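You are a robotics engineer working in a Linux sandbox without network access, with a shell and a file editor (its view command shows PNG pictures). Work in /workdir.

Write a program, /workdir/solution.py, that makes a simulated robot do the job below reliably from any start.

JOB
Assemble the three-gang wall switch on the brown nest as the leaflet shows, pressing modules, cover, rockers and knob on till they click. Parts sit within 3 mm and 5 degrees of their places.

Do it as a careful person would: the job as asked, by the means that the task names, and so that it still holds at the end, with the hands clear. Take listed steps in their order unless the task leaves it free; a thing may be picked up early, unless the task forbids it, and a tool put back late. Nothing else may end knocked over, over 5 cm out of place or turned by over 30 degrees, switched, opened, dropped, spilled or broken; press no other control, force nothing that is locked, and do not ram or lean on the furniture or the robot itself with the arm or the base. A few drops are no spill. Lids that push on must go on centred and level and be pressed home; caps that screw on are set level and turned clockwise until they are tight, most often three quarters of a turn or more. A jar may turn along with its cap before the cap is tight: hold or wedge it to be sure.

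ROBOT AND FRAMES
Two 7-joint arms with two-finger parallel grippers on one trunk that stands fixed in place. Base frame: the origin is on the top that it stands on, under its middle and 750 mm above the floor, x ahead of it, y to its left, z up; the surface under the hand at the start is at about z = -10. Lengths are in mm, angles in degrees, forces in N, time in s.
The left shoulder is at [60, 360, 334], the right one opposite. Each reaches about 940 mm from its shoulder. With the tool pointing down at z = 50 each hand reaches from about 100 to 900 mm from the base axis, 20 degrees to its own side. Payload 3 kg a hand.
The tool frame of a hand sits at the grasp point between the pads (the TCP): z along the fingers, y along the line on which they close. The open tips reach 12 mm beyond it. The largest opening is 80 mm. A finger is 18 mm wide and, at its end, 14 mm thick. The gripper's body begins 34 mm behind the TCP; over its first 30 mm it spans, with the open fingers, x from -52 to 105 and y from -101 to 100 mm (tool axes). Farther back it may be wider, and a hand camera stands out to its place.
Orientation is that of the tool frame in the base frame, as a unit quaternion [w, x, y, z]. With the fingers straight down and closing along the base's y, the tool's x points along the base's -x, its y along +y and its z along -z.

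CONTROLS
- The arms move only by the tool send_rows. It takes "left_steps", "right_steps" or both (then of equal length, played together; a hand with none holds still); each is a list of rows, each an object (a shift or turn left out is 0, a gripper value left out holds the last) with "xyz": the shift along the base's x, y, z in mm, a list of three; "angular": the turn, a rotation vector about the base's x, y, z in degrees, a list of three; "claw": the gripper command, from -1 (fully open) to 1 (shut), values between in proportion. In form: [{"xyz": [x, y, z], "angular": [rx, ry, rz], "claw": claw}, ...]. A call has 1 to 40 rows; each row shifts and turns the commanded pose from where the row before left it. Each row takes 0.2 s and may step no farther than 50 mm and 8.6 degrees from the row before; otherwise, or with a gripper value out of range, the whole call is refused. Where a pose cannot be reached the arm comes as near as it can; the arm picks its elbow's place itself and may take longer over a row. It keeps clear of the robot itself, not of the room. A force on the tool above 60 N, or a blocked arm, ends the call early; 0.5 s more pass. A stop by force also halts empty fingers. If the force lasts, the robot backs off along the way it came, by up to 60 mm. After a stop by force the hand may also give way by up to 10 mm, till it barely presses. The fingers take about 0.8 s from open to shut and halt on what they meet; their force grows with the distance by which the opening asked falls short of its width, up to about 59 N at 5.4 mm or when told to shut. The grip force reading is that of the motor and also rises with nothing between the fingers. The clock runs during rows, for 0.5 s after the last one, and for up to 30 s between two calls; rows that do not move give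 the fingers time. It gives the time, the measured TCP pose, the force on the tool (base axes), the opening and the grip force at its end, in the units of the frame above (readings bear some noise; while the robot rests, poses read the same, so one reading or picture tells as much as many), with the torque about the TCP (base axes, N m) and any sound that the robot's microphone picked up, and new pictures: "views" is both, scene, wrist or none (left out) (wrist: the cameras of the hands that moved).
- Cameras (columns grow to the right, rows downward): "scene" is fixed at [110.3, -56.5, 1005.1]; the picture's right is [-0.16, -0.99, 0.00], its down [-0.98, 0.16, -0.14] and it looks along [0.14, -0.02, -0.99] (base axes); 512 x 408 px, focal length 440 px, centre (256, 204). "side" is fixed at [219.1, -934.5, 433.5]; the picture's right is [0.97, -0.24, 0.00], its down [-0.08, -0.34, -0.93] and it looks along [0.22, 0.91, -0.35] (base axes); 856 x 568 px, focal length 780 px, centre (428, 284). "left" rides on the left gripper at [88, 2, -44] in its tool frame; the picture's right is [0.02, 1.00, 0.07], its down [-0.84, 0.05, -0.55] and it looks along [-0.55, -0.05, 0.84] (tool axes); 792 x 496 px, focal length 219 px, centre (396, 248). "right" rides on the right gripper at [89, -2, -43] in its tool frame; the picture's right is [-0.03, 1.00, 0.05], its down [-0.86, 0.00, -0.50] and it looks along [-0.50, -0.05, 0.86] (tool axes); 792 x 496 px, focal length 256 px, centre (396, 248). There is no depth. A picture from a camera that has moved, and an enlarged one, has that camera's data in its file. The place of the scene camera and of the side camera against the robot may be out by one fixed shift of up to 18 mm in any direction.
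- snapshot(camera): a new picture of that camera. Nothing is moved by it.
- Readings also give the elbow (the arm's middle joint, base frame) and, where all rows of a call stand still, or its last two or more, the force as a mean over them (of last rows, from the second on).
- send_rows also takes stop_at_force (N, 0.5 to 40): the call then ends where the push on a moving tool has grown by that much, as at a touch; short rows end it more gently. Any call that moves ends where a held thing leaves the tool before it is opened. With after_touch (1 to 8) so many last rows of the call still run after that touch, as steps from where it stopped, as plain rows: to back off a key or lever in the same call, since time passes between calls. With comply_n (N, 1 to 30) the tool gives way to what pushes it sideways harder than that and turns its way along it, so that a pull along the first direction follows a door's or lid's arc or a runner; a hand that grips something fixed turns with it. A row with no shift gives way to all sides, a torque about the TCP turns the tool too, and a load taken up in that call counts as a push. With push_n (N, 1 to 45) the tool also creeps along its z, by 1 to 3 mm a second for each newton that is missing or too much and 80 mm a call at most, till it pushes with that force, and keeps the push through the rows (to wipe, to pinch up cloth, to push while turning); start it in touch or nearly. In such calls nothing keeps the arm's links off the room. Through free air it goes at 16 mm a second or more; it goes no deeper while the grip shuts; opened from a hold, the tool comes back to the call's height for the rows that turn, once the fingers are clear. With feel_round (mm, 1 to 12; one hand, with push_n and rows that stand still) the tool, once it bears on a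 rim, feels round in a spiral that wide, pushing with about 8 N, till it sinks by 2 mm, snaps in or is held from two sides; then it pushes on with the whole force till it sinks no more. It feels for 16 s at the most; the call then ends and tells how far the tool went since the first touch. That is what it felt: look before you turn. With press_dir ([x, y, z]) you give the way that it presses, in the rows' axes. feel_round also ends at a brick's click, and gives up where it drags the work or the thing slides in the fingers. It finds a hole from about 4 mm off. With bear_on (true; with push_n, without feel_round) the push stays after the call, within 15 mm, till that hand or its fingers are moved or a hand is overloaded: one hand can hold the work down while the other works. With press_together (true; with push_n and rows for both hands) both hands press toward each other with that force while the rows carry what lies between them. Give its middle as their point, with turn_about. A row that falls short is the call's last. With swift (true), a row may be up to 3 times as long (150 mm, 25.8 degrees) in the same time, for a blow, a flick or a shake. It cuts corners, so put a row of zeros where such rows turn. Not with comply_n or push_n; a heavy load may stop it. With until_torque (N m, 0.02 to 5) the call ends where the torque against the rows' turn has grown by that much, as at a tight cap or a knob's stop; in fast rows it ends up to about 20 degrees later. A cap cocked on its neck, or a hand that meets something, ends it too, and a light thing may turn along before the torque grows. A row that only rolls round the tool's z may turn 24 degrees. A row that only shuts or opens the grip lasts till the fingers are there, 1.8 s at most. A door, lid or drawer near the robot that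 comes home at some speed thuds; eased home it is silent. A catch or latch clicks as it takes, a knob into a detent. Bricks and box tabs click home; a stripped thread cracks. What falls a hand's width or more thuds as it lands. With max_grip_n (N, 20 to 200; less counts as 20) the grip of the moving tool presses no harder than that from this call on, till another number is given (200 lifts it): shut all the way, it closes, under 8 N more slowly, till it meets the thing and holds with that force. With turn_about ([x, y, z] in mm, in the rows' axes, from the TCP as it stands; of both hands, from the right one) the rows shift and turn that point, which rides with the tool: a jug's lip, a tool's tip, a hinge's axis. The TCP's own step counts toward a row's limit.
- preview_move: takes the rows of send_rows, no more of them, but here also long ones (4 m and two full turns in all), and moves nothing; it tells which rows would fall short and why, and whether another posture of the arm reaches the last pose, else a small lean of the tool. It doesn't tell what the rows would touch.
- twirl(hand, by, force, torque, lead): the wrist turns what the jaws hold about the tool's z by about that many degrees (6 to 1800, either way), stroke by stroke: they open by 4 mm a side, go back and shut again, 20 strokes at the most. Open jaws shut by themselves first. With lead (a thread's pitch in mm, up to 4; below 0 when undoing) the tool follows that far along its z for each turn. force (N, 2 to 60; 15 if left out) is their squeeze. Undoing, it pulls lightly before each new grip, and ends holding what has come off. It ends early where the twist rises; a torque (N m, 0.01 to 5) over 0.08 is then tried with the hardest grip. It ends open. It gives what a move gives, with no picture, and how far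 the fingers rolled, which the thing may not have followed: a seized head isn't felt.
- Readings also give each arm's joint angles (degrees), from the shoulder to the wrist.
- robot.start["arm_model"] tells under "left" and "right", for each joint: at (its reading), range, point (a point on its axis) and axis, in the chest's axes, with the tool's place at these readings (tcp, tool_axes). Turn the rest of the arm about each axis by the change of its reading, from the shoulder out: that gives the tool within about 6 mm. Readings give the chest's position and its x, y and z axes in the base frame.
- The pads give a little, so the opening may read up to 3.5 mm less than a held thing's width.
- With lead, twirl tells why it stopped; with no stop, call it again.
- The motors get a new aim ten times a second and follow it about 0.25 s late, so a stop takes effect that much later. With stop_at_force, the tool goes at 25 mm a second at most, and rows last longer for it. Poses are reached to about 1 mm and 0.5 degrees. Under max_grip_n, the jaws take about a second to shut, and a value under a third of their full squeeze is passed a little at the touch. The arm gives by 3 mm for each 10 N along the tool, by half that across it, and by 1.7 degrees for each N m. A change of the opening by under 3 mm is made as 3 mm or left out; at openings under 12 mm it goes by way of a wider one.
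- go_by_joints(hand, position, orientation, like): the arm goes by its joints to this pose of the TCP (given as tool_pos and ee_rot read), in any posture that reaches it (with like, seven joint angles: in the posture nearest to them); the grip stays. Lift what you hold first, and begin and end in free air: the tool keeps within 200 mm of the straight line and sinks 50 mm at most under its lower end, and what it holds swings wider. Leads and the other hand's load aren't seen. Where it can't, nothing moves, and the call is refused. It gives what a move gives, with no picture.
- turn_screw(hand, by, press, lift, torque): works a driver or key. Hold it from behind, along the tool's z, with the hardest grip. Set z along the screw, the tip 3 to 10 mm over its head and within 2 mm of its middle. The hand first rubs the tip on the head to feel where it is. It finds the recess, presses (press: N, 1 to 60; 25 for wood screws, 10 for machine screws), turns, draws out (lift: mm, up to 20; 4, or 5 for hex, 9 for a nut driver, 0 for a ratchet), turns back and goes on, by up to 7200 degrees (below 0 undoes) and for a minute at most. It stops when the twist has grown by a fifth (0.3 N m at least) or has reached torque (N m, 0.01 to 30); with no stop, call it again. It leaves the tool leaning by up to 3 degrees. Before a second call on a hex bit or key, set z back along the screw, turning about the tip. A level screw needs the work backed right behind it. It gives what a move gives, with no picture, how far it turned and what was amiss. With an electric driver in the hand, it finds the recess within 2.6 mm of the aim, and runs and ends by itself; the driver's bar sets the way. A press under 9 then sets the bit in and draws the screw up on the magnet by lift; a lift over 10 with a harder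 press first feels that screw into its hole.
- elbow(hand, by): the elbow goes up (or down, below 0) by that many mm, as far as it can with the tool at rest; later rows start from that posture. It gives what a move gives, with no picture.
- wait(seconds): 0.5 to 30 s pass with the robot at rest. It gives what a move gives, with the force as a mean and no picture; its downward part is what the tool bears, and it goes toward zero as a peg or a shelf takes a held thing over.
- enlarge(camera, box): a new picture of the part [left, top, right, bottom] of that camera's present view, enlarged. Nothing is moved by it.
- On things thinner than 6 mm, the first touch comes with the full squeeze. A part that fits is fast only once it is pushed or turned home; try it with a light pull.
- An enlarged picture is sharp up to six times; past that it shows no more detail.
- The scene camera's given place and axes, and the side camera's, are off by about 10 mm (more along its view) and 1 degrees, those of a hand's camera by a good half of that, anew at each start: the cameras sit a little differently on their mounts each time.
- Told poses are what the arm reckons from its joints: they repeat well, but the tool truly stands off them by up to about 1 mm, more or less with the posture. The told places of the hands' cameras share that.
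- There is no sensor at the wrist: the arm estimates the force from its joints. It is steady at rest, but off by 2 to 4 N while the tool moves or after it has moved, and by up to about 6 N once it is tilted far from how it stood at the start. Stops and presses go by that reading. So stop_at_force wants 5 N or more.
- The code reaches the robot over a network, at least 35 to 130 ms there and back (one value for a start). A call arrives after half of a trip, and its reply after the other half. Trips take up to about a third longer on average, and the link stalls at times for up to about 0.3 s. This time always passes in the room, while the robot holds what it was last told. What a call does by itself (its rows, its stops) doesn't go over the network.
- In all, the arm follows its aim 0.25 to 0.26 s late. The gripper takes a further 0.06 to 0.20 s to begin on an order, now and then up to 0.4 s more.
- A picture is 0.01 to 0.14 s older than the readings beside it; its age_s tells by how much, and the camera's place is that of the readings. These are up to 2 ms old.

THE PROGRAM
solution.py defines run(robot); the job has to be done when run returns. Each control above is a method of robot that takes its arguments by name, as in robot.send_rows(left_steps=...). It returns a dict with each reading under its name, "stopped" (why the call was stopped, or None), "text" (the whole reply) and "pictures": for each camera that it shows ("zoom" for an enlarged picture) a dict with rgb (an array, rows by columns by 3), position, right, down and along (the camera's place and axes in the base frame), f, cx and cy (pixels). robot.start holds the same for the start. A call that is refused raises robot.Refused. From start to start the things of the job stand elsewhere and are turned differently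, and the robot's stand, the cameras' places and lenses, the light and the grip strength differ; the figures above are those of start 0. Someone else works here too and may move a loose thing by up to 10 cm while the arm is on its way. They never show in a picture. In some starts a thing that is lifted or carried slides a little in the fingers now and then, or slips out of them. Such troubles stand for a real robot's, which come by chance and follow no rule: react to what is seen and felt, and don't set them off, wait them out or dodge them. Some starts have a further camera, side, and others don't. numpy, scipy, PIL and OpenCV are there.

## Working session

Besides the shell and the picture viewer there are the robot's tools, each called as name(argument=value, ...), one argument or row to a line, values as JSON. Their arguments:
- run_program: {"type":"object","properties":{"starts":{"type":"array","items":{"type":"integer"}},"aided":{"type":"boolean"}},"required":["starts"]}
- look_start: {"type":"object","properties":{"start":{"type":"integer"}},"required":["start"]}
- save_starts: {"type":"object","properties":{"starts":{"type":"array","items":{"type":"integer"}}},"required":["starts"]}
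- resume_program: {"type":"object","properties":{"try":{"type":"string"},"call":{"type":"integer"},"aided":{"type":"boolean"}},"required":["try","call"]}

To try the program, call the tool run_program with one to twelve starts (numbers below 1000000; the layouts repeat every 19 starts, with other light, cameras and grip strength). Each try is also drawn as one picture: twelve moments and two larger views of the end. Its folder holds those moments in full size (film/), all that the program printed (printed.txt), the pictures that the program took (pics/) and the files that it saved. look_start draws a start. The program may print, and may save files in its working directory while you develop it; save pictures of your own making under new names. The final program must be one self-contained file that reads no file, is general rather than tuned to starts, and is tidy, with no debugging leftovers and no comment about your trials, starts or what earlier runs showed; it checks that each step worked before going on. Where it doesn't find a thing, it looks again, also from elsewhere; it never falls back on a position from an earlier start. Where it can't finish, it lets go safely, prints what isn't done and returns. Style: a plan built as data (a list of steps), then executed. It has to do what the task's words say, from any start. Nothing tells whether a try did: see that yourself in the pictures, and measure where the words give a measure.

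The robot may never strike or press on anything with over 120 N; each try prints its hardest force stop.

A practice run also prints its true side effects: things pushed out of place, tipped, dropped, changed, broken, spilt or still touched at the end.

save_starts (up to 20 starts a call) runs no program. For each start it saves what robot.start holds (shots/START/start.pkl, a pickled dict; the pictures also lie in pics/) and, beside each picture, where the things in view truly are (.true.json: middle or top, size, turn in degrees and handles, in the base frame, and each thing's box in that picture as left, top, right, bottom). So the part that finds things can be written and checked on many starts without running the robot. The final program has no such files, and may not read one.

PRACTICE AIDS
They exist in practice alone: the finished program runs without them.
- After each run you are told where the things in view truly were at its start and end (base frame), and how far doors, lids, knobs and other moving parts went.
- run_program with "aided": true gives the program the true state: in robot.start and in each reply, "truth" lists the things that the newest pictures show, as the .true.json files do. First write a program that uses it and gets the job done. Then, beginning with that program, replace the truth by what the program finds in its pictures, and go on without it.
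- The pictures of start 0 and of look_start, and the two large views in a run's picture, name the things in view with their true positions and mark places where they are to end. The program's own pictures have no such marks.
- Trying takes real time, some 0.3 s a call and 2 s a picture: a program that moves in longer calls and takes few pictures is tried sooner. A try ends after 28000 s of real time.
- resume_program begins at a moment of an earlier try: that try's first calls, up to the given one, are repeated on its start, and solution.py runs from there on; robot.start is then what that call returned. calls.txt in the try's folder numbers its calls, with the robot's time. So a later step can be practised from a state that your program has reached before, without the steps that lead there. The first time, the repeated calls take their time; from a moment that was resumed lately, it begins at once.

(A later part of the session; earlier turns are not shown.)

```bash
cd /workdir && cat src/i_scout.py; cat z_debug.py z_drop.py
```

```text
# ----------------------------------------------------------------------------------------------
# Looking for things, and reading the leaflet
# ----------------------------------------------------------------------------------------------

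POSSIBLE, SURE, CERTAIN, PERFECT = 0.24, 0.38, 0.52, 0.7   # grades of how well edges and colours match
NEAR, ASLANT, FAR = 240, 265, 450   # the camera's distance for a close look, one from the side and a search
FLAT, LOOSE = (7, 7, 1, 0.7, 0.7, 7, 0), (6, 6, 8, 13, 13, 13, 0)   # how far a fit may shift, turn and grow
LOOK_YAWS = np.array([0, -50, 50, -100, 100])
OVERVIEWS = [pointing((380, y, 380), 0, 28) for y in (-460, -200, 60)]
STATIONS = [(340, -200), (340, 60), (340, -460), (340, 320), (200, -660), (520, -300), (520, 150),
            (150, -100), (150, 150), (450, -660), (300, 600)]

# Where the leaflet draws the three slots, left to right: the modules' tops and fronts in its
# third panel, and the finished switch from above.
MODULE_TOPS = np.array([(39.3, 218), (51.5, 214.5), (63.3, 210)])
MODULE_FRONTS = np.array([(34, 204.7), (45.7, 200.7), (57.3, 197.3)])
FROM_ABOVE = np.array([(136.7, 63.7), (151.3, 63.7), (166.3, 63.7)])
MODULE_LOOKS = {"light module": ((MODULE_TOPS, "black"), (MODULE_FRONTS, "black")),
                "dimmer module": ((MODULE_TOPS, "white"), (MODULE_FRONTS, "blue")),
                "heater module": ((MODULE_TOPS, "orange"), (MODULE_FRONTS, "orange"))}
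CAP_LOOKS = {"white rocker": ((FROM_ABOVE + (0, 3.5), "white"), (FROM_ABOVE - (0, 3.5), "white")),
             "red rocker": ((FROM_ABOVE + (0, 8), "red"), (FROM_ABOVE - (0, 8), "red")),
             "knob": ((FROM_ABOVE + (0, 2.5), "amber"), (FROM_ABOVE - (0, 2.5), "tan"))}


def on_leaflet(places):
    return apply(LEAFLET_FACE, np.insert(np.reshape(places, (-1, 2)).astype(float), 2, 0, 1))


def spot_leaflet(views, table):
    """The rough pose of the big white board that leans back, facing the robot."""
    inner = on_leaflet(lattice(np.linspace(-195, 195, 9), np.linspace(12, 260, 6)))
    outer = np.vstack([on_leaflet(lattice([-226, 226], np.linspace(12, 240, 6))),
                       on_leaflet(lattice(np.linspace(-195, 195, 9), [-20]))])
    points = np.vstack([inner, outer])
    weights = np.concatenate([np.full(len(inner), 1 / len(inner)), np.full(len(outer), -1 / len(outer))])
    pixels = lattice(*(np.arange(0.0, length, 4) for length in views[0].size))
    maps = [cv2.blur((likeness(view, pixels)["white"] - 0.5) * unexplained(view, pixels), (3, 3)) for view in views]
    tries = lattice(np.arange(250, 800, 25), np.arange(-600, 601, 25), np.arange(-140, -39, 10), [1.0]).reshape(-1, 4)
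    random = np.random.default_rng(0)
    for scatter in (1, 0.5, 0.25, 0):
        flat = (points[:, 0] + 1j * points[:, 1]) * tries[:, 3:] * np.exp(1j * np.radians(tries[:, 2:3]))
        world = np.stack([flat.real + tries[:, :1], flat.imag + tries[:, 1:2], table + points[:, 2] * tries[:, 3:]], -1)
        score = sum(ndimage.map_coordinates(white, np.moveaxis(view.project(world) / 4, -1, 0), order=0) @ weights
                    for white, view in zip(maps, views))
        tries = np.repeat(tries[np.argsort(-score)[:20]], 60, 0) + scatter * random.normal(0, [12, 12, 4, 0.04], (1200, 4))
    x, y, yaw, _ = tries.mean(0)
    return shift(x, y, table) @ turn(z=yaw)


def read_order(view, pose, looks):
    """Which of the named parts the leaflet shows in which slot, left to right; None if that is not clear."""
    slides = lattice(np.arange(-4, 5), np.arange(-4, 5)).reshape(-1, 1, 2)
    patch = lattice(np.linspace(-3, 3, 5), np.linspace(-1.5, 1.5, 5)).reshape(-1, 2)

    def match(place, colour):
        pixels = view.project(apply(pose, on_leaflet(place + slides + patch)))
        return likeness(view, pixels)[colour].reshape(len(slides), -1).mean(1)

    fits = {(name, slot): sum(match(places[slot], colour) for places, colour in marks)
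            for name, marks in looks.items() for slot in range(3)}
    (best, order), (second, _), *_ = sorted(((sum(fits[name, slot] for slot, name in enumerate(order)).max(), order)
                                             for order in itertools.permutations(looks)), reverse=True)
    return order if best > 2 and best > second + 0.3 else None


def best_of(fits):
    return max(fits, key=lambda fit: fit[0], default=(0, None))


def better(plain, other):
    """Of two fits, the plainer one unless the other matches clearly better."""
    return other if other[0] > max(1.15 * plain[0], SURE + 0.06) else plain


class Scout:
    """Keeps what is known of the bench in step with what the hands' cameras show."""

    def __init__(self, arms):
        self.arms, self.bench = arms, arms.bench
        self.overviews, self.searches = [], 0

    def view(self, but=None, points=None, margin=0.0):
        view = self.arms.active.look(points, margin)
        view.screens += self.bench.fixtures() + self.bench.plates + self.bench.small_things(but)
        return view

    def look_from(self, place, distance, yaws=LOOK_YAWS, tilts=(30, 45)):
        """Takes a camera to that distance from a place, looking down on it."""
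        mount = self.arms.active.mount
        poses = [pointing(place, yaw, tilt) @ shift(*-apply(mount, [0, 0, distance])) for yaw in yaws for tilt in tilts]
        self.arms.go_to_any(poses, np.linspace(0, 2, len(poses)))

    def survey(self):
        """Finds the leaflet and the bare mat from high over everything."""
        hand, bench, views = self.arms.active, self.bench, []
        for pose in OVERVIEWS:
            hand.move(pose, within=5)
            views.append(hand.look())
            bench.note_bare_mat(views[-1])
        self.overviews = views
        self.fit_leaflet(views, spot_leaflet(views, bench.table))

    def fit_leaflet(self, views, pose):
        leaflet = self.bench.leaflet
        pose = shift(z=self.bench.table - pose[2, 3]) @ rigid(pose)
        leaflet.pose, _ = max((fit_pose(views, leaflet.shape, pose @ grow(size), (18, 18, 0, 0, 0, 4, 4), 28)
                               for size in (0.93, 1.0, 1.07)), key=lambda fit: fit[1])
        self.bench.map_ground()

    def read_leaflet(self):
        """The modules and the parts that go on them, each from left to right."""
        leaflet = self.bench.leaflet
        for across, tilt in ((0, -10), (70, -5), (-50, -15), (110, 0)):
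            place = apply(leaflet.pose, [across, 0, 0]) + [0, 0, 350]
            self.arms.go_to_any([pointing(place, heading(leaflet.pose[:3, 1]) + yaw, tilt) for yaw in (0, -20, 20)],
                                np.array([0, 2, 2]))
            hand = self.arms.active
            self.fit_leaflet([*self.overviews, hand.look(apply(leaflet.pose, leaflet.shape.points), 25)], leaflet.pose)
            modules, caps = (read_order(hand.look(apply(leaflet.pose, on_leaflet(places)), 25), leaflet.pose, looks)
                             for places, looks in ((MODULE_TOPS, MODULE_LOOKS), (FROM_ABOVE, CAP_LOOKS)))
            if modules and caps and modules.index("dimmer module") == caps.index("knob"):
                return modules, caps
        raise Trouble("the leaflet could not be read")

    def judge(self, view, thing, poses, spread, reach):
        """The best fit from any of these poses, graded by its edges, its colours and whether it rests on something."""
        fits = [fit_pose([view], thing.shape, pose, spread, reach) for pose in poses]
        if spread == LOOSE:
            fits += [fit_pose([view], thing.shape, pose, spread, reach / 2) for pose, _ in fits]
        relief = self.bench.relief(thing)

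        def grounded(pose):
            points = apply(pose, thing.shape.edge_samples[0])
            amiss = max(self.bench.table - points[:, 2].min(), relief.headroom(points, 4) - max(thing.levels))
            return np.clip(1.5 - amiss / 6, 0, 1)

        return best_of((quality * agreement(view, thing.shape, pose) * grounded(pose), pose)
                       for pose, quality in fits if colours_fit(view, thing.shape, pose))

    def recognise(self, thing, place):
        """The likeliest pose of a thing that shows in front of a place, with how well it matches.

        A thing that has gone astray may lie on other things and lean in any way.
        """
        bench, shape, astray = self.bench, thing.shape, thing.last_place is not None
        slack = 0.6 * shape.radius + 4
        view = self.view(thing, place[None], 1.1 * shape.radius + slack)
        ray = np.array([view.on_level(view.project(place), bench.table + rise) for rise in range(70, 7, -2)])
        perch = ray[np.argmax(bench.relief(thing).headroom(ray[:, None], 2) < 9)] if astray else ray[-1]
        places = [view.on_level(view.project(place), ray[-1, 2] + level * bench.size) for level in thing.levels]
        places += [perch] if perch[2] > ray[-1, 2] + 3 else []
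        cutout = Cutout(view, shape, places[-1], slack)
        poses = [shape.resting(turn(z=yaw) @ turn(x=x, y=y) @ grow(bench.size), place, place[2] - 8)
                 for place in places for x, y in thing.rests
                 for yaw in range(0, 360 // thing.folds if (x + y) % 180 == 0 else 360, 12)]
        poses = cutout.likely(poses, lambda drawn: cutout.colour_match(drawn, 0.2), 0.38, 8)
        best = self.judge(view, thing, poses, thing.leeway, 4 + shape.radius / 10)
        if best[0] < CERTAIN and astray:
            attitudes = [turn(*vector) for vector in Rotation.random(1600, 0).as_rotvec(degrees=True)]
            poses = [shift(*perch) @ each @ grow(bench.size) @ shift(*-shape.middle)
                     for each in attitudes if thing.folds > 1 or each[2, 2] > 0]
            poses = cutout.likely(poses, lambda drawn: cutout.colour_match(drawn, 0.7) * cutout.outline_match(drawn),
                                  0.13, 12)
            best = better(best, self.judge(view, thing, poses, LOOSE, 7))
        return best if thing.folds > 1 or best[1] is None else (best[0], bench.facing_front(best[1]))

    def sightings(self, things, centre, reach):
        """What the camera may show of the things within reach of a place: grade, thing and pose, best first."""
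        bench, view, found = self.bench, self.view(), []
        bench.note_bare_mat(view)
        places = lattice(*(np.arange(-reach, reach, 2.0) + mid for mid in centre[:2]), [bench.table + 12])[:, :, 0]
        pixels = view.project(places)
        seen = likeness(view, pixels)
        for thing in things:
            clear = cv2.erode(unexplained(view, pixels).astype(np.float32), disc(1))
            cells = []
            for colour in thing.badge:
                best = patches(seen[colour] * clear, (1 - seen["mat"]) * clear, thing.shape.radius / 2)[:3]
                cells += [cell for cell in best if all(norm(np.subtract(cell, other)) > 4 for other in cells)]
            for cell in cells:
                score, pose = self.recognise(thing, places[cell])
                if score > SURE and view.hidden(apply(pose, thing.shape.points), self.arms.active.screens()).any():
                    score = SURE
                found += [(score, thing, pose)] if score > POSSIBLE else []
                if score > PERFECT:
                    view.screens.append((thing.shape, pose))
                    break
        return sorted(found, key=lambda sighting: -sighting[0])

    def confirm(self, thing, score, pose):
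        """The thing's pose if this sighting is beyond doubt or if two looks from different sides agree; else None."""
        looks, place = [], apply(pose, thing.shape.middle)
        for more in (True, True, False):
            if score > PERFECT or score > POSSIBLE and any(
                    max(score, grade) > SURE and thing.differ(pose, other) < 6 for grade, other in looks):
                return pose
            looks += [(score, pose)] if score > POSSIBLE else []
            if not more or score <= POSSIBLE and best_of(looks)[0] < SURE:
                break
            camera = self.arms.active.pose @ self.arms.active.mount
            with suppress(Trouble):
                self.look_from(place, ASLANT, heading(camera[:3, 3] - place) + LOOK_YAWS, (5, 20))
            score, pose = self.recognise(thing, place)
        return None

    def find(self, *wanted):
        """Looks for those things whose poses are not known, first near where they were, then all over the bench."""
        wanted = [thing for thing in wanted if thing.pose is None]
        self.searches += bool(wanted)
        lookouts = [(thing.last_place, distance, np.roll(LOOK_YAWS, self.searches) + spin)
                    for thing in wanted if thing.last_place is not None
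                    for distance, spin in ((NEAR, 0), (NEAR + 90, 180), (NEAR - 40, 90))]
        for place, distance, yaws in lookouts + [(station, FAR, LOOK_YAWS) for station in STATIONS]:
            missing = [thing for thing in wanted if thing.pose is None]
            if not missing:
                return
            with suppress(Trouble):
                self.look_from([*place[:2], self.bench.table], distance, yaws)
                for score, thing, pose in self.sightings(missing, place, 0.7 * distance):
                    if thing.pose is None and all(norm((other.middle - apply(pose, thing.shape.middle))[:2]) > 20
                                                  for other in missing if other.pose is not None):
                        thing.settle(self.confirm(thing, score, pose))
                self.bench.map_ground()

    def check(self, thing):
        """Measures a thing anew from close by; forgets its pose if it is not there."""
        view = self.view(thing, apply(thing.pose, thing.shape.points), 12)
        poses = [rigid(thing.pose) @ grow(self.bench.size)]
        score, pose = better(*(self.judge(view, thing, poses, spread, 9) for spread in (FLAT, LOOSE)))
        thing.settle(pose if score > SURE else None)
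        return thing.pose is not None

    def view_of_work(self, part, pose):
        """A close view of the nest's top and of a part that is supposed to be at this pose."""
        top = apply(self.bench.nest.pose, outline(80, 80, GRID_TOP))
        view = self.view(part, np.vstack([top, apply(pose, part.shape.points)]), 6)
        view.screens.append((part.shape, pose))
        return view

    def follow_work(self, view):
        """Moves the nest and the parts fitted so far to where this view shows them."""
        nest = self.bench.nest
        built = [thing for thing in self.bench.things.values() if thing.seated] or [nest]
        sights = [(view, thing.shape, lambda by, place=inv(nest.pose) @ thing.pose: nudge(nest.pose, by) @ place)
                  for thing in built]
        change, quality = align(sights, (3, 3, 2, 0, 0, 2, 0), 4)
        if quality < 0.3:
            raise Trouble("the work on the nest does not look as it should")
        correction = nudge(nest.pose, change) @ inv(nest.pose)
        for thing in {nest, *built}:
            thing.pose = correction @ thing.pose




# ---- debug tail (not part of the final program)
import pickle as _pk, time as _tm, builtins as _bi, traceback as _tb
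np.set_printoptions(precision=1,suppress=True,linewidth=200)
_T0=_tm.time();_F=open('debug.txt','w');_V=[];_FITS=[];_J=[];_SUM=[];_PF=[0]
def _log(*a): _bi.print('%4.0f'%(_tm.time()-_T0),*a,file=_F,flush=True)
def print(*a): _log('PRINT',*a);_SUM.append('!'+(lambda t:'SLIP' if 'left the tool' in t else t[:150] if t.startswith('Stopped') else t.split(': ',1)[-1].replace('; trying again','')[:70])(' '.join(map(str,a))))
def _wrap(owner,name,after):
    f=owner[name] if isinstance(owner,dict) else getattr(owner,name)
    def g(*a,**k):
        r=f(*a,**k)
        try: after(r,*a,**k)
        except Exception as e: _log('LOGERR',name,repr(e))
        return r
    owner.__setitem__(name,g) if isinstance(owner,dict) else setattr(owner,name,g)
def _p(T): return 'None' if T is None else '%s yaw%.1f tilt%.1f'%(T[:3,3],heading(T[:3,1])-90,np.degrees(np.arccos(np.clip(rigid(T)[2,2],-1,1))))
def _tp(T): return '%s yaw%.0f tilt%.0f'%(T[:3,3],heading(T[:3,1])-90,np.degrees(np.arcsin(np.clip(T[2,0],-1,1))))
def _look(v,h,*a,**k): v.id=len(_V);_V.append(dict(jpg=cv2.imencode('.png',v.rgb)[1],pose=v.pose,focal=v.focal,centre=v.centre,cast=v.cast,mat=v.mat,tool=h.pose,width=h.opening,side=h.side))
_wrap(Hand,'look',_look)
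def _name(shape):
    for t in([*_J[0].bench.things.values(),_J[0].bench.stand,_J[0].bench.leaflet] if _J else []):
        if t.shape is shape: return t.name
    return ([k for k,v in globals().items() if v is shape and k[0]!='_']+['stand'])[0]
def _align(r,sights,spread,reach):
    v,sh,f=sights[-1];n=_name(sh)
    _FITS.append(dict(view=v.id,name=n,pose=f(r[0]),start=f(0*r[0]),q=r[1],screens=[(_name(s),p) for s,p in v.screens],spread=spread,reach=reach))
    if _tb.extract_stack(limit=4)[0].name!='judge': _log('   fit#%d v%d'%(len(_FITS)-1,v.id),n,'q%.2f'%r[1],r[0])
_wrap(globals(),'align',_align)
def _judge(r,s,v,t,poses,*a):
    k=[i for i in range(len(_FITS)-len(poses),len(_FITS)) if np.allclose(_FITS[i]['pose'],r[1])] if len(poses) else []
    _log('  judge',_tb.extract_stack(limit=3)[0].name,t.name,'v%d'%v.id,'%.2f'%r[0],*(['fit#%d q%.2f'%(k[0],_FITS[k[0]]['q']),_p(r[1]),'d',(r[1]-_FITS[k[0]]['start'])[:3,3]] if k else []))
_wrap(Scout,'judge',_judge)
def _call(r,s,c,**k):
    if c=='preview_move' and 'every row is in reach' not in r['text']: _log('  preview',r['text'][:260])
    if c in('send_rows','go_by_joints','elbow','wait'):
        h='left' if 'left_steps' in k or k.get('hand')=='left' else 'right';rows=k.get(h+'_steps',[]);o={a:b for a,b in k.items() if a not in(h+'_steps','max_grip_n','hand','position','orientation','like')}
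        _log('   ',c[:4],h[0],len(rows),o or '','t%.0f'%r['clock'],r[h+'_tool_pos'],'F',r[h+'_ft_force'],'w',r[h+'_width'],('q %s'%np.round(r[h+'_joint angles']).astype(int)) if len(rows)>8 or not rows else '',r.get('heard') or '',('STOP '+r['stopped'][:120]) if r['stopped'] else '')
        if r.get('heard'): _SUM.append(str(r['heard'])+'%.0f'%max(_PF[-4:]))
        _PF.append(r[h+'_ft_force'][2])
_wrap(Link,'call',_call)
_lc=Link.call
def _lc2(s,c,**k):
    try: return _lc(s,c,**k)
    except Trouble as e: _log('  REFUSED',str(e)[:400]);raise
Link.call=_lc2
_wrap(Arms,'go',lambda r,a,h,p,*x:r or (_log('NOGO',h.side,_tp(p)),_SUM.append('nogo')))
_wrap(Hand,'swing',lambda r,h,w,*a:r or (_log('NOSWING',h.side,*w.round().astype(int)),_SUM.append('noswing')))
_wrap(Job,'__init__',lambda r,j,*a:_J.append(j))
_wrap(Job,'feel_table',lambda r,j:_log('TABLE',j.bench.table))
_wrap(Job,'find_things',lambda r,j:(_log('SIZE',j.bench.size),_SUM.append('table %.1f size %.3f'%(j.bench.table,j.bench.size)),[_log('FOUND',t.name,_p(t.pose)) for t in j.bench.things.values()]))
_wrap(globals(),'read_order',lambda r,*a:(_log('ORDER',r),_SUM.append(''.join(n[0] for n in r or '?'))))
def _nm(r,s,part,seat,*a):
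    m=r
    if m: _log('MOVE',part.name,m.hand.side,'seat' if m.to_seat else 'DETOUR','cost %.1f'%m.cost,'w%.0f'%m.grip.width,'take',_tp(m.take),'put',_tp(m.goal@m.grip.hold))
_wrap(Planner,'next_move',_nm)
_wrap(Job,'pick',lambda r,j,p,m:_SUM.append(p.name[:4]+':'+m.hand.side[0].upper()+('' if m.to_seat else '~')))
_wrap(Hand,'push_down',lambda r,h,f,*a:h.link.clicks or f<30 or _SUM.append('NOCLICK'))
_wrap(Job,'carry_out',lambda r,j,s:_log('DONE',s.part))
_run=run
def run(robot):
    try: _run(robot)
    except Exception as e: _log(_tb.format_exc());_SUM.insert(0,'CRASH %r in %s'%(e,_tb.extract_tb(e.__traceback__)[-1].name))
    finally:
        b=_J[0].bench
        _pk.dump(dict(views=_V,fits=_FITS,ground=b.ground.astype(np.float16),table=b.table,size=b.size,nest=b.nest.pose,leaflet=b.leaflet.pose,stand=b.stand.pose),open('log.pkl','wb'))
        _bi.print(' '.join(k+('x%d'%n if n>1 else '') for k,n in((k,len(list(g))) for k,g in itertools.groupby(_SUM)))[:900],'| %.0f s'%(_tm.time()-_T0))
_wrap(Scout,'confirm',lambda r,s,t,sc,p:_log('CONFIRM',t.name,'%.2f'%sc,_p(p),'->',_p(r)))


# ---- practice harness: lets each part fall once near its seat, to rehearse the recovery
_DROPPED=set();_carry=Job.carry;_RNG=[]
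def _carry2(j,goal):
    _carry(j,goal);part=j.load.part;h=j.arms.active
    if not _RNG: _RNG.append(np.random.default_rng(int(abs(j.bench.table)*1000)+_SEED))
    g=_RNG[0]
    if part.name in _DROPPED or part.name not in _WHICH or norm(goal[:2,3]-j.bench.nest.middle[:2])>40: return
    _DROPPED.add(part.name);d=turn(z=g.uniform(0,360))[:3,0]*g.uniform(5,75)+[0,0,g.uniform(5,30)]
    with suppress(Trouble): h.move(shift(*d)@h.pose)
    _log('DROP',part.name,d);_SUM.append('DROP')
    with suppress(Trouble): h.set_opening(h.opening+8);h.rise(25);h.set_opening(0)
    raise Trouble('dropped')
Job.carry=_carry2
_WHICH=('dimmer module','heater module','light module','cover frame','red rocker','white rocker','knob','grid frame');_SEED=0
```

```bash
cd /workdir && cat src/g_bench.py src/h_plan.py
```

```text
# ----------------------------------------------------------------------------------------------
# What is known of the bench
# ----------------------------------------------------------------------------------------------

CELL, COARSE, VOXEL = 2, 4, 8
LOW = 30    # the relief has tall things only up to this height
UNSEEN = 24     # how high a part reaches that has come to lie somewhere unnoticed
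HANDY = (360, 0)    # where both hands work at ease
MAP_CORNER = np.array([-240, -1040])
MAP_PLACES = MAP_CORNER + CELL * lattice(np.arange(600) + 0.5, np.arange(1040) + 0.5)
COARSE_PLACES = MAP_PLACES[COARSE // 2::COARSE, COARSE // 2::COARSE]


def map_cells(points):
    cells = ((points[..., :2] - MAP_CORNER) / CELL).astype(int)
    return tuple(cells[..., axis].clip(0, MAP_PLACES.shape[axis] - 1) for axis in (0, 1))


def raise_map(heights, shape, pose):
    window = tuple(slice(cells.min(), cells.max() + 1) for cells in map_cells(apply(pose, shape.points)))
    tops = shape.heights(pose, MAP_PLACES[window].reshape(-1, 2))
    heights[window] = np.maximum(heights[window], tops.reshape(heights[window].shape))


class Relief:
    """How high things reach over each spot of the bench."""

    def __init__(self, heights):
        self.maps = {0: heights}

    def headroom(self, points, margin):
        """How far the lowest of each set of points stays over all that stands within a margin of it."""
        if margin not in self.maps:
            self.maps[margin] = cv2.dilate(self.maps[0], disc(margin / CELL))
        return (points[..., 2] - self.maps[margin][map_cells(points)]).min(-1)


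class Bench:
    def __init__(self, hands):
        self.things = make_things()
        self.nest = self.things["nest"]
        self.stand = Thing("stand", stand_shape())
        self.leaflet = Thing("leaflet", leaflet_shape())
        self.table, self.size = -10.0, 0.98
        self.robot_parts = [(POST, np.eye(4))] + [(ARM_BASE, shift(*hand.shoulder[:2])) for hand in hands]
        self.plates = [(ARM_PLATE, shift(*hand.shoulder[:2])) for hand in hands]
        self.keep_off = [((0, 0), 0, 500, 40)]  # upright capsules: place, low end, high end and radius
        self.keep_off += [(hand.shoulder[:2], low, hand.shoulder[2], radius)
                          for hand in hands for low, radius in ((0, 93), (hand.shoulder[2], 120))]
        self.bare = np.zeros(COARSE_PLACES.shape[:2], bool)     # where the mat or a small thing has been seen
        self.ground = self.distances = None

    def fixtures(self):
        return self.robot_parts + ([] if self.leaflet.pose is None else [(EASEL, self.leaflet.pose)])

    def small_things(self, but=None):
        return [(thing.shape, thing.pose) for thing in (*self.things.values(), self.stand)
                if thing.pose is not None and thing is not but]

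    def facing_front(self, pose):
        return max(pose, pose @ turn(z=180), key=lambda each: each[:3, 1] @ self.leaflet.pose[:3, 1])

    def note_bare_mat(self, view):
        pixels = view.project(np.insert(COARSE_PLACES, 2, self.table, -1))
        bare = (likeness(view, pixels)["mat"] > 0.6) & unexplained(view, pixels)
        self.bare |= ndimage.binary_opening(bare, np.ones((3, 3)))

    def map_ground(self):
        """Maps what stays put. Whatever hides the mat and is not known counts as a stack of boxes."""
        ground = np.full(MAP_PLACES.shape[:2], self.table, np.float32)
        for shape, pose in self.fixtures():
            raise_map(ground, shape, pose)
        self.ground = ground
        heights = self.relief().maps[0]
        self.bare |= ndimage.binary_dilation((heights > ground + 1)[::COARSE, ::COARSE])
        for shape, pose in self.plates:
            raise_map(heights, shape, shift(z=20) @ pose)
        known = heights[::COARSE, ::COARSE] > self.table + 1
        clutter = ndimage.binary_opening(~self.bare & ~ndimage.binary_dilation(known, disc(3)), disc(2))
        clutter = ndimage.binary_dilation(clutter, disc(2)) & ~self.bare & ~known
        ground[clutter.repeat(COARSE, 0).repeat(COARSE, 1)] = self.table + 135
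        self.ground = np.minimum(ground, np.float32(self.table + LOW))
        levels = VOXEL * np.arange(0.5, 80)
        air = ground[COARSE // 2::COARSE, COARSE // 2::COARSE, None] < np.maximum(levels, self.table + 1)
        self.distances = VOXEL * (ndimage.distance_transform_edt(air) - 0.5)
        for place, low, high, radius in self.keep_off:
            gaps = np.hypot(norm(COARSE_PLACES - place)[..., None], levels - levels.clip(low, high))
            self.distances = np.minimum(self.distances, gaps - radius)

    def room(self, points, radius=0):
        """How far each set of balls stays from all tall things and, if they have a radius, over all low ones."""
        voxels = np.moveaxis((points - [*MAP_CORNER, 0]) / VOXEL - 0.5, -1, 0)
        gaps = ndimage.map_coordinates(self.distances, voxels, order=1, mode="nearest")
        return (np.minimum(gaps, points[..., 2] - self.table - 20) if radius else gaps).min(-1) - radius

    def relief(self, but=None, floor=0):
        heights = np.maximum(self.ground, np.float32(self.table + floor))
        for shape, pose in self.small_things(but):
            raise_map(heights, shape, pose)
        return Relief(heights)

    def relief_of(self, shape, pose):
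        heights = np.full_like(self.ground, self.table)
        raise_map(heights, shape, pose)
        return Relief(heights)

    def free_spots(self, part, count):
        """Some places on the bare mat, between the part and the nest, where it can be set down."""
        rise = self.relief(part).maps[0][::COARSE, ::COARSE] - self.table
        room = VOXEL * ndimage.distance_transform_edt(rise < 1)
        cost = (0.15 * norm(COARSE_PLACES - part.last_place[:2]) + 0.2 * norm(COARSE_PLACES - self.nest.middle[:2])
                + 0.2 * norm(COARSE_PLACES - HANDY) + 1.5 * np.maximum(220 - self.distances[..., 15], 0))
        cost[room < part.shape.radius + 32] = np.inf
        spots = []
        while len(spots) < count and np.isfinite(cost.min()):
            spots.append(COARSE_PLACES[np.unravel_index(cost.argmin(), cost.shape)])
            cost[norm(COARSE_PLACES - spots[-1]) < 130] = np.inf
        return spots


# ----------------------------------------------------------------------------------------------
# Ways through free air
# ----------------------------------------------------------------------------------------------


def crowding(room):
    return np.where(room > 5, 2 * np.clip(1 - room / 35, 0, 1) ** 2, np.inf)


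class Arms:
    """Both hands, of which one works while the other is parked."""

    def __init__(self, link):
        self.left, self.right = self.hands = [Hand(link, side) for side in ("left", "right")]
        self.bench = Bench(self.hands)
        self.active = self.right

    def clearance(self, hand, points, radius=0):
        """How far each set of balls on an arm stays from the things on the bench and from the other arm."""
        other = self.left if hand is self.right else self.right
        return np.minimum(self.bench.room(points, radius), norm(points - other.bulge).min(-1) - 86 - radius)

    def stances(self, hand, tools):
        """Postures for these tool poses, the index of each one's pose, and how awkward each is."""
        postures, indices = hand.chain.solve(tools)
        _, balls, hinges = hand.chain.bulk(postures)
        cramp = 4 * (np.clip(1 - hand.chain.margins(postures) / 18, 0, 1) ** 2).sum(1)
        twist = 1.5 * hinges[:, 2] ** 2 + np.where(np.abs(postures[:, 4]) < 95, (postures[:, 4] / 120) ** 2, np.inf)
        return postures, indices, cramp + twist + crowding(self.clearance(hand, balls, ARM_RADIUS))

    def strain(self, hand, tools, relief):
        """How awkward each tool pose is for a hand: 0 if it is easy, infinite if it cannot be taken."""
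        costs, body = np.full(len(tools), np.inf), apply_each(tools, HAND_POINTS)
        headroom = relief.headroom(body, 6)
        free = np.flatnonzero(headroom > 1)
        _, indices, efforts = self.stances(hand, tools[free])
        np.minimum.at(costs, free[indices], efforts)
        costs[free] += crowding(self.clearance(hand, body[free])) + np.maximum(7 - headroom[free], 0)
        for pose in hand.shunned:
            costs += 6 * (np.abs((tools - pose) * [60, 60, 60, 1]).max((1, 2)) < 10)
        return costs

    def room(self, hand, postures, body=HAND_POINTS):
        tools, balls, _ = hand.chain.bulk(postures)
        return np.minimum(self.clearance(hand, apply_each(tools, body)), self.clearance(hand, balls, ARM_RADIUS))

    def ladder(self, hand, posture, least):
        """The postures through which an arm passes as its tool goes straight up, from the least height on."""
        rungs, tool = [], hand.chain.tool_at(posture)
        room = min(self.room(hand, posture[None])[0] - 3, 5)
        for height in (0, 18, 36, 55, 80, 110, 145, 185, 230, 280, 330):
            options = hand.chain.follow(posture, shift(z=least + height) @ tool)
            posture = next((each for each in options if self.room(hand, each[None])[0] >= room), None)
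            if posture is None:
                break
            rungs.append(tuple(posture))
        return rungs

    def way(self, hand, start, pose, above, tips, lift=0):
        """Postures between which the arm can swing, from straight over a posture to straight over a pose; or None.

        tips: points on the fingers and on what they hold.
        """
        relief, body = self.bench.relief(floor=UNSEEN), np.vstack([HAND_POINTS, tips])

        @cache
        def free(a, b):
            span = np.abs(np.subtract(a, b)).max()
            postures = np.linspace(a, b, int(span / 2.5) + 3)
            tools = hand.chain.state(postures)[0]
            path = tools[:, :3, 3]
            stray = norm(path[:, None] - np.linspace(path[0], path[-1], 20)).min(1).max()
            arch = np.minimum(8 + span * (0.5 - np.abs(np.linspace(-0.5, 0.5, len(path)))), 35)
            if stray > 180 or path[:, 2].min() < path[[0, -1], 2].min() - 40:
                return False
            room = self.room(hand, postures, body)
            return (np.all(relief.headroom(apply_each(tools, body), 10) > arch)
                    and np.all(room > np.minimum(arch + room[[0, -1]].min() - 14, 18)))

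        goals, _, efforts = self.stances(hand, pose[None])
        ups, random = self.ladder(hand, start, lift), np.random.default_rng(0)
        for goal in goals[np.argsort(efforts)[:np.isfinite(efforts).sum()][:12:3]]:
            ends = sorted(itertools.product(enumerate(ups), enumerate(self.ladder(hand, goal, max(above, lift)))),
                          key=lambda pair: pair[0][0] + pair[1][0])
            easy = [((each[0] + each[2]).clip(-99, 99), -20, 0, 130, 0, 70, each[6]) for each in (start, goal)]
            others = random.normal((start + goal + sum(np.array(easy))) / 4, 25, (30, 7))
            others = map(tuple, others[hand.chain.margins(others).min(1) > 5])
            for stops, ((_, up), (_, down)) in itertools.product(((), *zip(easy), easy, *zip(others)), ends):
                if all(itertools.starmap(free, itertools.pairwise((up, *stops, down)))):
                    return np.array([up, *stops, down])
        return None

    def go(self, hand, pose, above=0.0, load=()):
        """Takes a hand to so far above a pose to which it can then go straight down. Tells whether it got there."""
        tips = np.vstack([finger_points(hand.opening), *load])
        for lift in (0, 80):
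            way = self.way(hand, hand.reading("joint angles"), pose, above, tips, lift)
            if way is None:
                break
            if hand is not self.active:
                self.park()
                self.active = hand
            if hand.swing(way, 90 if load else 300) and hand.can_reach(pose):
                hand.move(shift(z=above) @ pose)
                return True
        hand.shunned.append(pose)
        return False

    def park(self):
        if not self.go(self.active, self.active.parking):
            raise Trouble(f"the {self.active.side} hand finds no way out")

    def go_to_any(self, poses, costs=0.0, above=0.0):
        """Takes the handiest hand to so far above the best of these poses and returns that pose's index."""
        relief = self.bench.relief()
        table = np.array([self.strain(hand, np.reshape(poses, (-1, 4, 4)), relief) + costs + 1.5 * (hand is not self.active)
                          + [apart(hand.pose, pose) / 400 for pose in poses] for hand in self.hands])
        for side, index in zip(*np.unravel_index(np.argsort(table, None)[:8], table.shape)):
            if np.isfinite(table[side, index]) and self.go(self.hands[side], poses[index], above):
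                return index
        raise Trouble("neither hand can get there")


# ----------------------------------------------------------------------------------------------
# Choosing grips and moves
# ----------------------------------------------------------------------------------------------

PLAY, LOOK_HEIGHT, AWKWARD = 3.0, 38, 6
TOPPLE = 50     # a part that is set down with more lean than this falls toward the hand


@dataclass(eq=False)
class Grip:
    hold: np.ndarray    # the tool's pose in the part's frame
    width: float
    bite: float         # how far the fingertips reach below the middle of the faces
    cost: float


@dataclass(eq=False)
class Move:
    hand: Hand
    grip: Grip
    take: np.ndarray    # the tool's pose where it grips
    goal: np.ndarray    # the part's pose where it is put
    cost: float
    to_seat: bool = False


def grips(part, pose, relief):
    """The grips in which the fingers get around a part that lies at this pose."""
    found = []
    for pinch in part.pinches:
        point, axis = apply(pose, pinch.point), rigid(pose)[:3, :3] @ pinch.axis
        if abs(axis[2]) > 0.45:
            continue
        width = pinch.width * size_of(pose)
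        fingers = np.vstack([finger_points(width), finger_points(width + 2 * PLAY)])
        down = axis[2] * axis - [0, 0, 1]
        for across, tilt in itertools.product((axis, -axis), pinch.tilts):
            lean = turn(y=tilt) @ shift(z=-PAD_MIDDLE)
            tool = frame(point, [np.cross(across, down), across, down]) @ lean
            depth = apply(lean, fingers)[:, 2].max()
            bite = min(pinch.bite, depth, depth + relief.headroom(apply(tool, fingers), 2) - 0.9)
            tool = shift(z=depth - bite) @ tool
            own = apply(inv(tool) @ pose, part.shape.edge_samples[0][::2])
            beside = np.column_stack([own[:, 0], np.abs(own[:, 1]) - width / 2 - PLAY, own[:, 2]])
            if bite > 0.8 and all(solid.distance(points).min() > 0 for shape, points in
                                  ((FINGER, beside), (KNUCKLE, beside), (PALM, own)) for solid in shape.solids):
                cost = pinch.cost + abs(tilt) / 30 + 2 * (1 - bite / min(pinch.bite, depth))
                found.append(Grip(inv(rigid(pose)) @ tool, width, bite, cost))
    return found


def release_gaps(tools, width, relief):
    """How far over these poses the fingers must stay to open freely."""
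    fingers = np.vstack([finger_points(width + 2), finger_points(width + 2 * PLAY)])
    return np.maximum(0.7 - relief.headroom(apply_each(tools, fingers), 0), 0)


def hover_height(part, goal, size, relief):
    """How far over its goal a part clears all that stands around that."""
    return max(-relief.headroom(apply(goal @ grow(size), part.shape.edge_samples[0]), 6), 0) + 13


def retreat(tool, table):
    """The poses by which the fingers duck out from under a part that has toppled onto them."""
    yaw = heading(tool[:3, 1]) - 90
    return np.array([shift(*tool[:2, 3], table) @ turn(z=yaw) @ pointing((back, 0, 24), 0, tilt)
                     for back, tilt in ((40, 45), (95, 15))])


def load_points(part, hold, size):
    return apply(inv(hold) @ grow(size), np.vstack([part.shape.points, part.shape.edge_samples[0][::6]]))


class Planner:
    """Finds moves for a part: straight to its seat, or else to where it can be gripped better."""

    def __init__(self, arms):
        self.arms, self.bench = arms, arms.bench
        self.tried = {part: [] for part in self.bench.things.values()}

    def moves(self, part, pose, options, goals, drop, relief):
        """The moves that take a part from a pose to one of the goals and let it fall no more than drop."""
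        found, takes = [], rigid(pose) @ np.reshape([grip.hold for grip in options], (-1, 4, 4))
        for hand in self.arms.hands:
            for grip, take, effort in zip(options, takes, self.arms.strain(hand, takes, relief)):
                puts = goals @ grip.hold
                fair = (puts[:, 2, 0] > -0.38) & (np.abs(puts[:, 2, 1]) < 0.1) & (puts[:, 2, 2] < 0.1)
                if np.isinf(effort) or not fair.any():
                    continue
                puts = puts[fair]
                gaps = release_gaps(puts, grip.width, relief)
                puts[:, 2, 3] += gaps
                costs = effort + grip.cost + gaps / 5 + self.arms.strain(hand, puts, relief) + (1 + puts[:, 2, 2])
                costs += norm(puts[:, :3, 1] - take[:3, 1]) / 4 + 3 * np.maximum(-puts[:, 2, 0], 0)
                found += [Move(hand, grip, take, goal, cost)
                          for goal, gap, cost in zip(goals[fair], gaps, costs) if gap <= drop and np.isfinite(cost)]
        return found

    def settled(self, part, pose):
        """The pose that a part takes when it is let go on the table at this one."""
        ups = np.array([attitude[2, :3] for x, y in part.rests for attitude in part.alike(turn(x=x, y=y))])
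        up = pose[:3, :3] @ ups[np.argmax(ups @ pose[2, :3])]
        tip_over = turn(*Rotation.align_vectors([0, 0, 1], up)[0].as_rotvec(degrees=True))
        pose = rigid(pose) @ grow(self.bench.size)
        return part.shape.resting(tip_over @ pose, apply(pose, part.shape.middle), self.bench.table)

    def places_to_rest(self, part):
        """Poses on free spots of the table in which the part would stay, and be no less upright than now."""
        bench, attitudes = self.bench, {}
        leans = np.array([(8, 0), *((0, lean) for lean in (0, 8, 16, *part.leans))])
        for (x, y), lean in itertools.product(part.rests, (*leans, *-leans)):
            least = 0.9 if norm(lean) in part.leans else max(rigid(part.pose)[2, 2] - 0.3, -0.5)
            for rest in part.alike(turn(x=x, y=y))[::max(part.folds // 2, 1)]:
                if not lean.any() or rest[2, 2] > least:
                    attitudes[(*rest[2, :3].round(2), *lean)] = turn(*lean) @ rest @ grow(bench.size)
        places = np.reshape([rigid(part.shape.resting(turn(z=yaw) @ attitude, spot, bench.table))
                             for spot in bench.free_spots(part, 4) for yaw in range(0, 360, 45)
                             for attitude in attitudes.values()], (-1, 4, 4))
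        return places if part.folds > 1 else places[places[:, :3, 1] @ part.pose[:3, 1] > 0.5]

    def detours(self, part, options, seats, relief):
        """Moves that lay a part on the table as it has not lain before. Their costs include the way on from there."""
        by_goal, by_rest, grips_at_rest = {}, {}, {}
        for move in self.ranked(self.moves(part, part.pose, options, self.places_to_rest(part), 3, relief)):
            by_goal.setdefault(move.goal.tobytes(), []).append(move)
        for group in by_goal.values():
            rest = self.settled(part, group[0].goal)
            up, place = tuple(rest[2, :3].round(1)), tuple(rest.round(1).flat)
            if up not in grips_at_rest:
                grips_at_rest[up] = grips(part, rest, relief)
            if place not in by_rest:
                onward = self.moves(part, rest, grips_at_rest[up], seats, part.drop, relief)
                by_rest[place] = (min([move.cost for move in onward], default=12 + 8 * (1 - up[2]) ** 2)
                                  + (apply(rest, part.shape.middle)[2] - self.bench.table) / 5
                                  + 20 * any(apart(rigid(rest), earlier) < 35 for earlier in self.tried[part]))
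            lean = norm(turn_between(group[0].goal, rigid(rest)))
            for move in group:
                move.cost += by_rest[place] + min(lean, 30) / 8
                if lean > TOPPLE:
                    way_out = retreat(move.goal @ move.grip.hold, self.bench.table)
                    move.cost += self.arms.strain(move.hand, way_out, relief).max()
                if np.isfinite(move.cost):
                    yield move

    def ranked(self, moves):
        return sorted(moves, key=lambda move: move.cost + 0.8 * (move.hand is not self.arms.active))

    def next_move(self, part, seat, due):
        """Makes the way to the place over the part where the best move begins, and returns that move or None.

        A part that is not due yet is only laid aside.
        """
        arms, relief, seats = self.arms, self.bench.relief(part), np.array(part.alike(seat))
        self.tried[part] += part.alike(rigid(part.pose))
        options, refused = grips(part, part.pose, relief), []
        moves = [replace(move, to_seat=True)
                 for move in self.moves(part, part.pose, options, seats, part.drop, relief) if due]
        if all(move.cost > AWKWARD for move in moves):
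            moves += self.detours(part, options, seats, relief)
        for move in self.ranked(moves):
            if (move.hand, move.grip) not in refused:
                if arms.go(move.hand, move.take, LOOK_HEIGHT):
                    return move
                refused.append((move.hand, move.grip))
        return None
```

```bash
cd /workdir && cat src/d_colour.py; cat dl.sh; ls runs | tail -12
```

```text
# ----------------------------------------------------------------------------------------------
# Finding things by their colours
# ----------------------------------------------------------------------------------------------

# The palest and the deepest tint of each colour, and its range of lightness against the mat's.
COLOURS = {
    "teal": ((-0.9, -0.06), (-1.5, -0.15), (-0.4, 1.2)),
    "black": ((0.06, -0.05), (-0.06, 0.08), (-2.5, -0.25)),
    "grey": ((0.06, -0.05), (-0.08, 0.1), (-0.6, 0.6)),
    "steel": ((0.08, -0.08), (-0.08, 0.08), (-0.3, 1.3)),
    "white": ((0.08, -0.1), (-0.08, 0.06), (0.0, 2.5)),
    "orange": ((0.56, -0.42), (0.72, -0.88), (-1.1, 1.2)),
    "amber": ((0.3, -0.4), (0.46, -1.1), (-1.3, 1.5)),
    "red": ((0.4, -0.05), (1.55, -0.08), (-1.3, 1.2)),
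    "blue": ((-0.18, 0.34), (-0.65, 0.68), (-1.2, 1.0)),
    "tan": ((0.12, -0.2), (0.26, -0.65), (-0.8, 1.3)),
    "brown": ((0.28, -0.1), (0.6, -0.36), (-1.6, 0.4)),
}
METALS = {"grey", "steel"}
NEUTRAL = METALS | {"black", "white"}


def likeness(view, pixels):
    """For each colour and the mat, how well the pixels pass for it, from 0 to 1."""
    colours = {**COLOURS, "mat": (0.5 * view.mat, 1.5 * view.mat, (-1.6, 0.8))}
    tones, misfits = view.tones(pixels), []
    for pale, deep, (darkest, lightest) in colours.values():
        way, tint = np.subtract(deep, pale), tones[..., :2] - pale
        along = np.clip(tint @ way / (way @ way), 0, 1)[..., None] * way
        light = tones[..., 2] - np.clip(tones[..., 2], darkest, lightest)
        misfits.append((norm(tint - along) / (0.06 + 0.12 * norm(along + pale))) ** 2 + (light / 0.2) ** 2)
    least = np.min(misfits, 0)
    return dict(zip(colours, np.exp((least - misfits) / 2 - (least / 12) ** 2).astype(np.float32)))


def unexplained(view, pixels):
    """Which pixels show something other than the shapes that the view is known to have in it.

    On bare metal, that is also what is lighter or much darker than the rest of it.
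    """
    seen, light = likeness(view, pixels), view.tones(pixels)[..., 2]
    traces = [trace(view, shape, pose, pixels) for shape, pose in view.screens]
    nearest = np.min([depths for depths, _ in traces], 0)
    clear, odd = np.ones(light.shape, bool), np.zeros(light.shape, bool)
    for (shape, _), (depths, solids) in zip(view.screens, traces):
        colours = {solid.colour for solid in shape.solids}
        colours |= NEUTRAL if colours & NEUTRAL else set()
        fits = None in colours or np.max([seen[colour] for colour in colours], 0) > 0.15
        clear &= ~(fits & (solids >= 0))
        for index, solid in enumerate(shape.solids):
            metal = (solids == index) & (depths == nearest) & (solid.colour in METALS)
            if metal.any():
                contrast = light - np.median(light[metal])
                odd |= metal & ((contrast > 0.15) | (contrast < -0.55))
    return (clear | odd) & view.contains(pixels)


def bearings(dx, dy, faint):
    """Steps in a picture as vectors at twice their angle, about one long unless they are fainter than that."""
    doubled = np.stack([dx * dx - dy * dy, 2 * dx * dy], -1).sum(-2)
    return doubled / (norm(doubled)[..., None] + faint ** 2)


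def correlate(image, pattern):
    return cv2.matchTemplate(image.astype(np.float32), pattern.astype(np.float32), cv2.TM_CCORR)


class Cutout:
    """A coarse part of a view, in which a shape may lie with its middle within some slack of a place."""

    def __init__(self, view, shape, place, slack):
        self.view, self.shape = view, shape
        cell = shape.radius / 19
        self.steps = int(slack / cell)
        self.pitch = cell * view.pixels_per_mm(place) * norm(view.rays(view.project(place)))
        offsets = self.pitch * np.arange(-23 - self.steps, 24 + self.steps)
        self.pixels = view.project(place) + lattice(offsets, offsets)
        self.clear, self.seen = unexplained(view, self.pixels), likeness(view, self.pixels)

    @cached_property
    def new_edges(self):
        """The view's edges, less those of the shapes that it is known to have in it."""
        depths, solids = np.swapaxes([trace(self.view, *screen, self.pixels) for screen in self.view.screens], 0, 1)
        labels = 100 * depths.argmin(0) + np.take_along_axis(solids, depths.argmin(0)[None], 0)[0]
        new = (ndimage.morphological_gradient(labels, 3) == 0) & self.view.contains(self.pixels)
        slopes = (sample(image, self.pixels) for image in self.view.slope(max(0.7, round(self.pitch) / 2)))
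        return bearings(*slopes, 0.05) * new[..., None]

    def draw(self, pose):
        window = slice(self.steps, self.steps + 47)
        return render(self.view, self.shape, pose, self.pixels[window, window])

    def colour_match(self, drawn, credit):
        """How well a drawn shape's colours match, from 0 to 1, for each slide.

        Pixels that other things may account for match with the given credit.
        """
        colours = np.array([solid.colour for solid in self.shape.solids] + [""])
        inside, own = drawn >= 0, np.max([self.seen[colour] for colour in colours[:-1]], 0) * self.clear
        halo = cv2.dilate(inside.astype(np.uint8), disc(2)) > ndimage.binary_fill_holes(inside)
        hits = sum(correlate(np.where(self.clear, self.seen[colour], credit), colours[drawn] == colour)
                   for colour in set(colours[:-1]))
        return hits / (inside.sum() + 1 + correlate(own, halo))

    def outline_match(self, drawn):
        """How well a drawn shape's outline matches, up to 1, for each slide."""
        mask = cv2.GaussianBlur((drawn >= 0).astype(np.float32), (0, 0), 0.5)[..., None]
        rim = bearings(*(ndimage.sobel(mask, axis) for axis in (0, 1)), 40)
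        return correlate(self.new_edges, rim) / (norm(rim).sum() + 3)

    def slid(self, pose, scores):
        """The best of the scores, and the pose slid to where it has that one."""
        slide = np.array(np.unravel_index(scores.argmax(), scores.shape)) - self.steps
        middle = apply(pose, self.shape.middle)
        moved = self.view.on_level(self.view.project(middle) + self.pitch * slide, middle[2])
        return float(scores.max()), shift(*(moved - middle)) @ pose

    def likely(self, poses, match, least, count):
        """A few unlike ones of these poses, slid to where they match best."""
        matches = sorted((self.slid(pose, match(self.draw(pose))) for pose in poses), key=lambda each: -each[0])
        chosen = []
        for score, pose in matches:
            if len(chosen) < count and score > max(least, 0.75 * matches[0][0]) and all(
                    norm(turn_between(rigid(pose), rigid(other))) > 20 or abs(pose[2, 3] - other[2, 3]) > 5
                    for other in chosen):
                chosen.append(pose)
        return chosen


def agreement(view, shape, pose):
    """How well the colours of a shape at this pose match the view; less if most of it would be hidden.

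    Colours that other things may account for count the more, the more its outline is its own.
    """
    in_sight = 1 - view.hidden(apply(pose, shape.edge_samples[0][::3]), view.screens).mean()
    cutout = Cutout(view, shape, apply(pose, shape.middle), 0)
    drawn = cutout.draw(pose)
    credit = min(0.55 + cutout.outline_match(drawn).item(), 0.95)
    return cutout.colour_match(drawn, credit).item() * min(in_sight / 0.4, 1)


def colours_fit(view, shape, pose):
    """Whether the view has the shape's colours where nothing hides it, even on small coloured marks."""
    corners, camera = view.project(apply(pose, shape.points)), view.pose[:3, 3]
    pixels = lattice(*np.linspace(corners.min(0), corners.max(0), 70).T).reshape(-1, 2)
    depths, solids = trace(view, shape, pose, pixels)
    shown = np.isfinite(depths) & view.contains(pixels)
    others = [screen for screen in view.screens if screen[0] is not shape]
    shown[shown] = ~view.hidden(camera + view.rays(pixels[shown]) * depths[shown, None], others)
    seen, colours = likeness(view, pixels[shown]), np.array([solid.colour for solid in shape.solids])[solids[shown]]
    fits = np.array([seen[colour][index] > 0.1 for index, colour in enumerate(colours)])
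    marks = [fits[colours == colour] for colour in ("amber", "blue", "tan")]
    return fits.sum() > 0.45 * len(fits) and all(len(mark) < 25 or mark.mean() > 0.2 for mark in marks)


def patches(match, others, radius):
    """The cells of a map, best first, around which a patch of about this radius stands alone."""
    contrast = cv2.GaussianBlur(match, (0, 0), 0.5 * radius) - cv2.GaussianBlur(others, (0, 0), 1.1 * radius)
    cells = np.argwhere((contrast == cv2.dilate(contrast, disc(radius))) & (contrast > 0.06))
    return sorted(map(tuple, cells), key=lambda cell: -contrast[cell])


# compact log:  sh dl.sh RUN 'sedrange'
sed -n "$2p" runs/$1/debug.txt | grep -v -E "send . 1  t" | sed -E 's/row [0-9, ]+\(/(/; s/STOP stopped in row/STOP/; s/ \((left|right) hand\): the force on the tool changed.*//; s/ +/ /g; s/, /,/g; s/stop_at_force/saf/; s/[{}'"'"']//g; s/send //; s/ module//; s/judge //' | cut -c1-${3:-170}
045_start21
045_start22
045_start26
046_start38
046_start40
046_start45
046_start46
046_start48
046_start52
047_start48
048_start48
049_start21
```

```bash
cd /workdir && grep -h "snap" runs/0[3-4]*/printed.txt | head -0; for d in runs/0[2-4]*; do if [ -f $d/debug.txt ]; then s=$(grep -o "snap[0-9]*" $d/printed.txt | sed 's/snap//' | head -3 | tr '\n' ' '); t=$(grep -i "snap" $d/debug.txt | grep -c STOP); [ -n "$s" ] && echo "$(basename $d) $s stops=$t"; fi; done; grep -B3 -A1 "snap.*STOP" runs/049_start21/debug.txt | cut -c1-260; tail -5 runs/049_start21/printed.txt | cut -c1-600
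```

```text
023_start2 17  stops=0
023_start5 46  stops=0
025_start0 25 31 24  stops=0
025_start2 17 14 22  stops=0
025_start5 28  stops=0
026_start1 16  stops=0
026_start3 37 39 24  stops=0
026_start4 22 11  stops=0
026_start7 16 13 14  stops=0
030_start3 28 38 36  stops=1
033_start1 12 24 19  stops=0
033_start3 28 31 30  stops=0
033_start4 21 14 13  stops=0
033_start5 29 20  stops=0
033_start6 11  stops=0
033_start8 27 29 32  stops=0
035_start5 31 25 21  stops=0
035_start8 31 34 28  stops=0
036_start10 16 14 22  stops=0
036_start11 10 13 12  stops=0
036_start12 16 13 18  stops=0
036_start13 30 30 34  stops=1
036_start6 9 15 12  stops=0
036_start9 23 24 23  stops=0
038_start11 11 12 13  stops=0
038_start15 24 34 27  stops=0
038_start16 32 28 24  stops=0
044_start11 11 12 10  stops=0
044_start14 7 4 4  stops=0
044_start17 28 21 19  stops=0
044_start18 30 23 32  stops=0
046_start38 26 24 27  stops=0
046_start40 20 31 18  stops=0
046_start45 16 15 15  stops=0
046_start46 22 32 18  stops=0
046_start48 34 35 33  stops=0
049_start21 33 32 37  stops=1
 257     send r 4  t317 [304.7, 6.1, 57.0] F [-1.7, -2.6, 24.5] w 14.4   
 258     send r 4  t318 [304.6, 6.2, 56.4] F [-2.3, -3.2, 27.6] w 14.4   
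 259     send r 4  t320 [304.6, 6.2, 56.3] F [-3.3, -4.8, 33.0] w 14.4   
 260     send r 4  t321 [304.6, 5.9, 52.1] F [-0.5, 0.9, -0.6] w 14.4  snap STOP stopped in row 4 (right hand): the force on the tool passed its limit at 80 N (the readings are from after the stop); th
 261     send r 3  t322 [304.4, 5.9, 97.2] F [-0.3, 0.3, -1.3] w 14.4   
ldh wkr table -7.2 size 0.963 grid:R DROP !dropped grid:R dimm:R DROP !dropped dimm:R snap33 heat:L DROP !dropped heat:L snap32 ligh:L~ ligh:R DROP !dropped ligh:R snap37 cove:R DROP !dropped cove:R snap33 red :L DROP !dropped red :L snap1 whit:L DROP !dropped whit:R snap0 knob:R DROP !dropped !it is not where it was !the fingers closed to 13 mm instead of 20 knob:L~ knob:L snap39 | 1583 s
```

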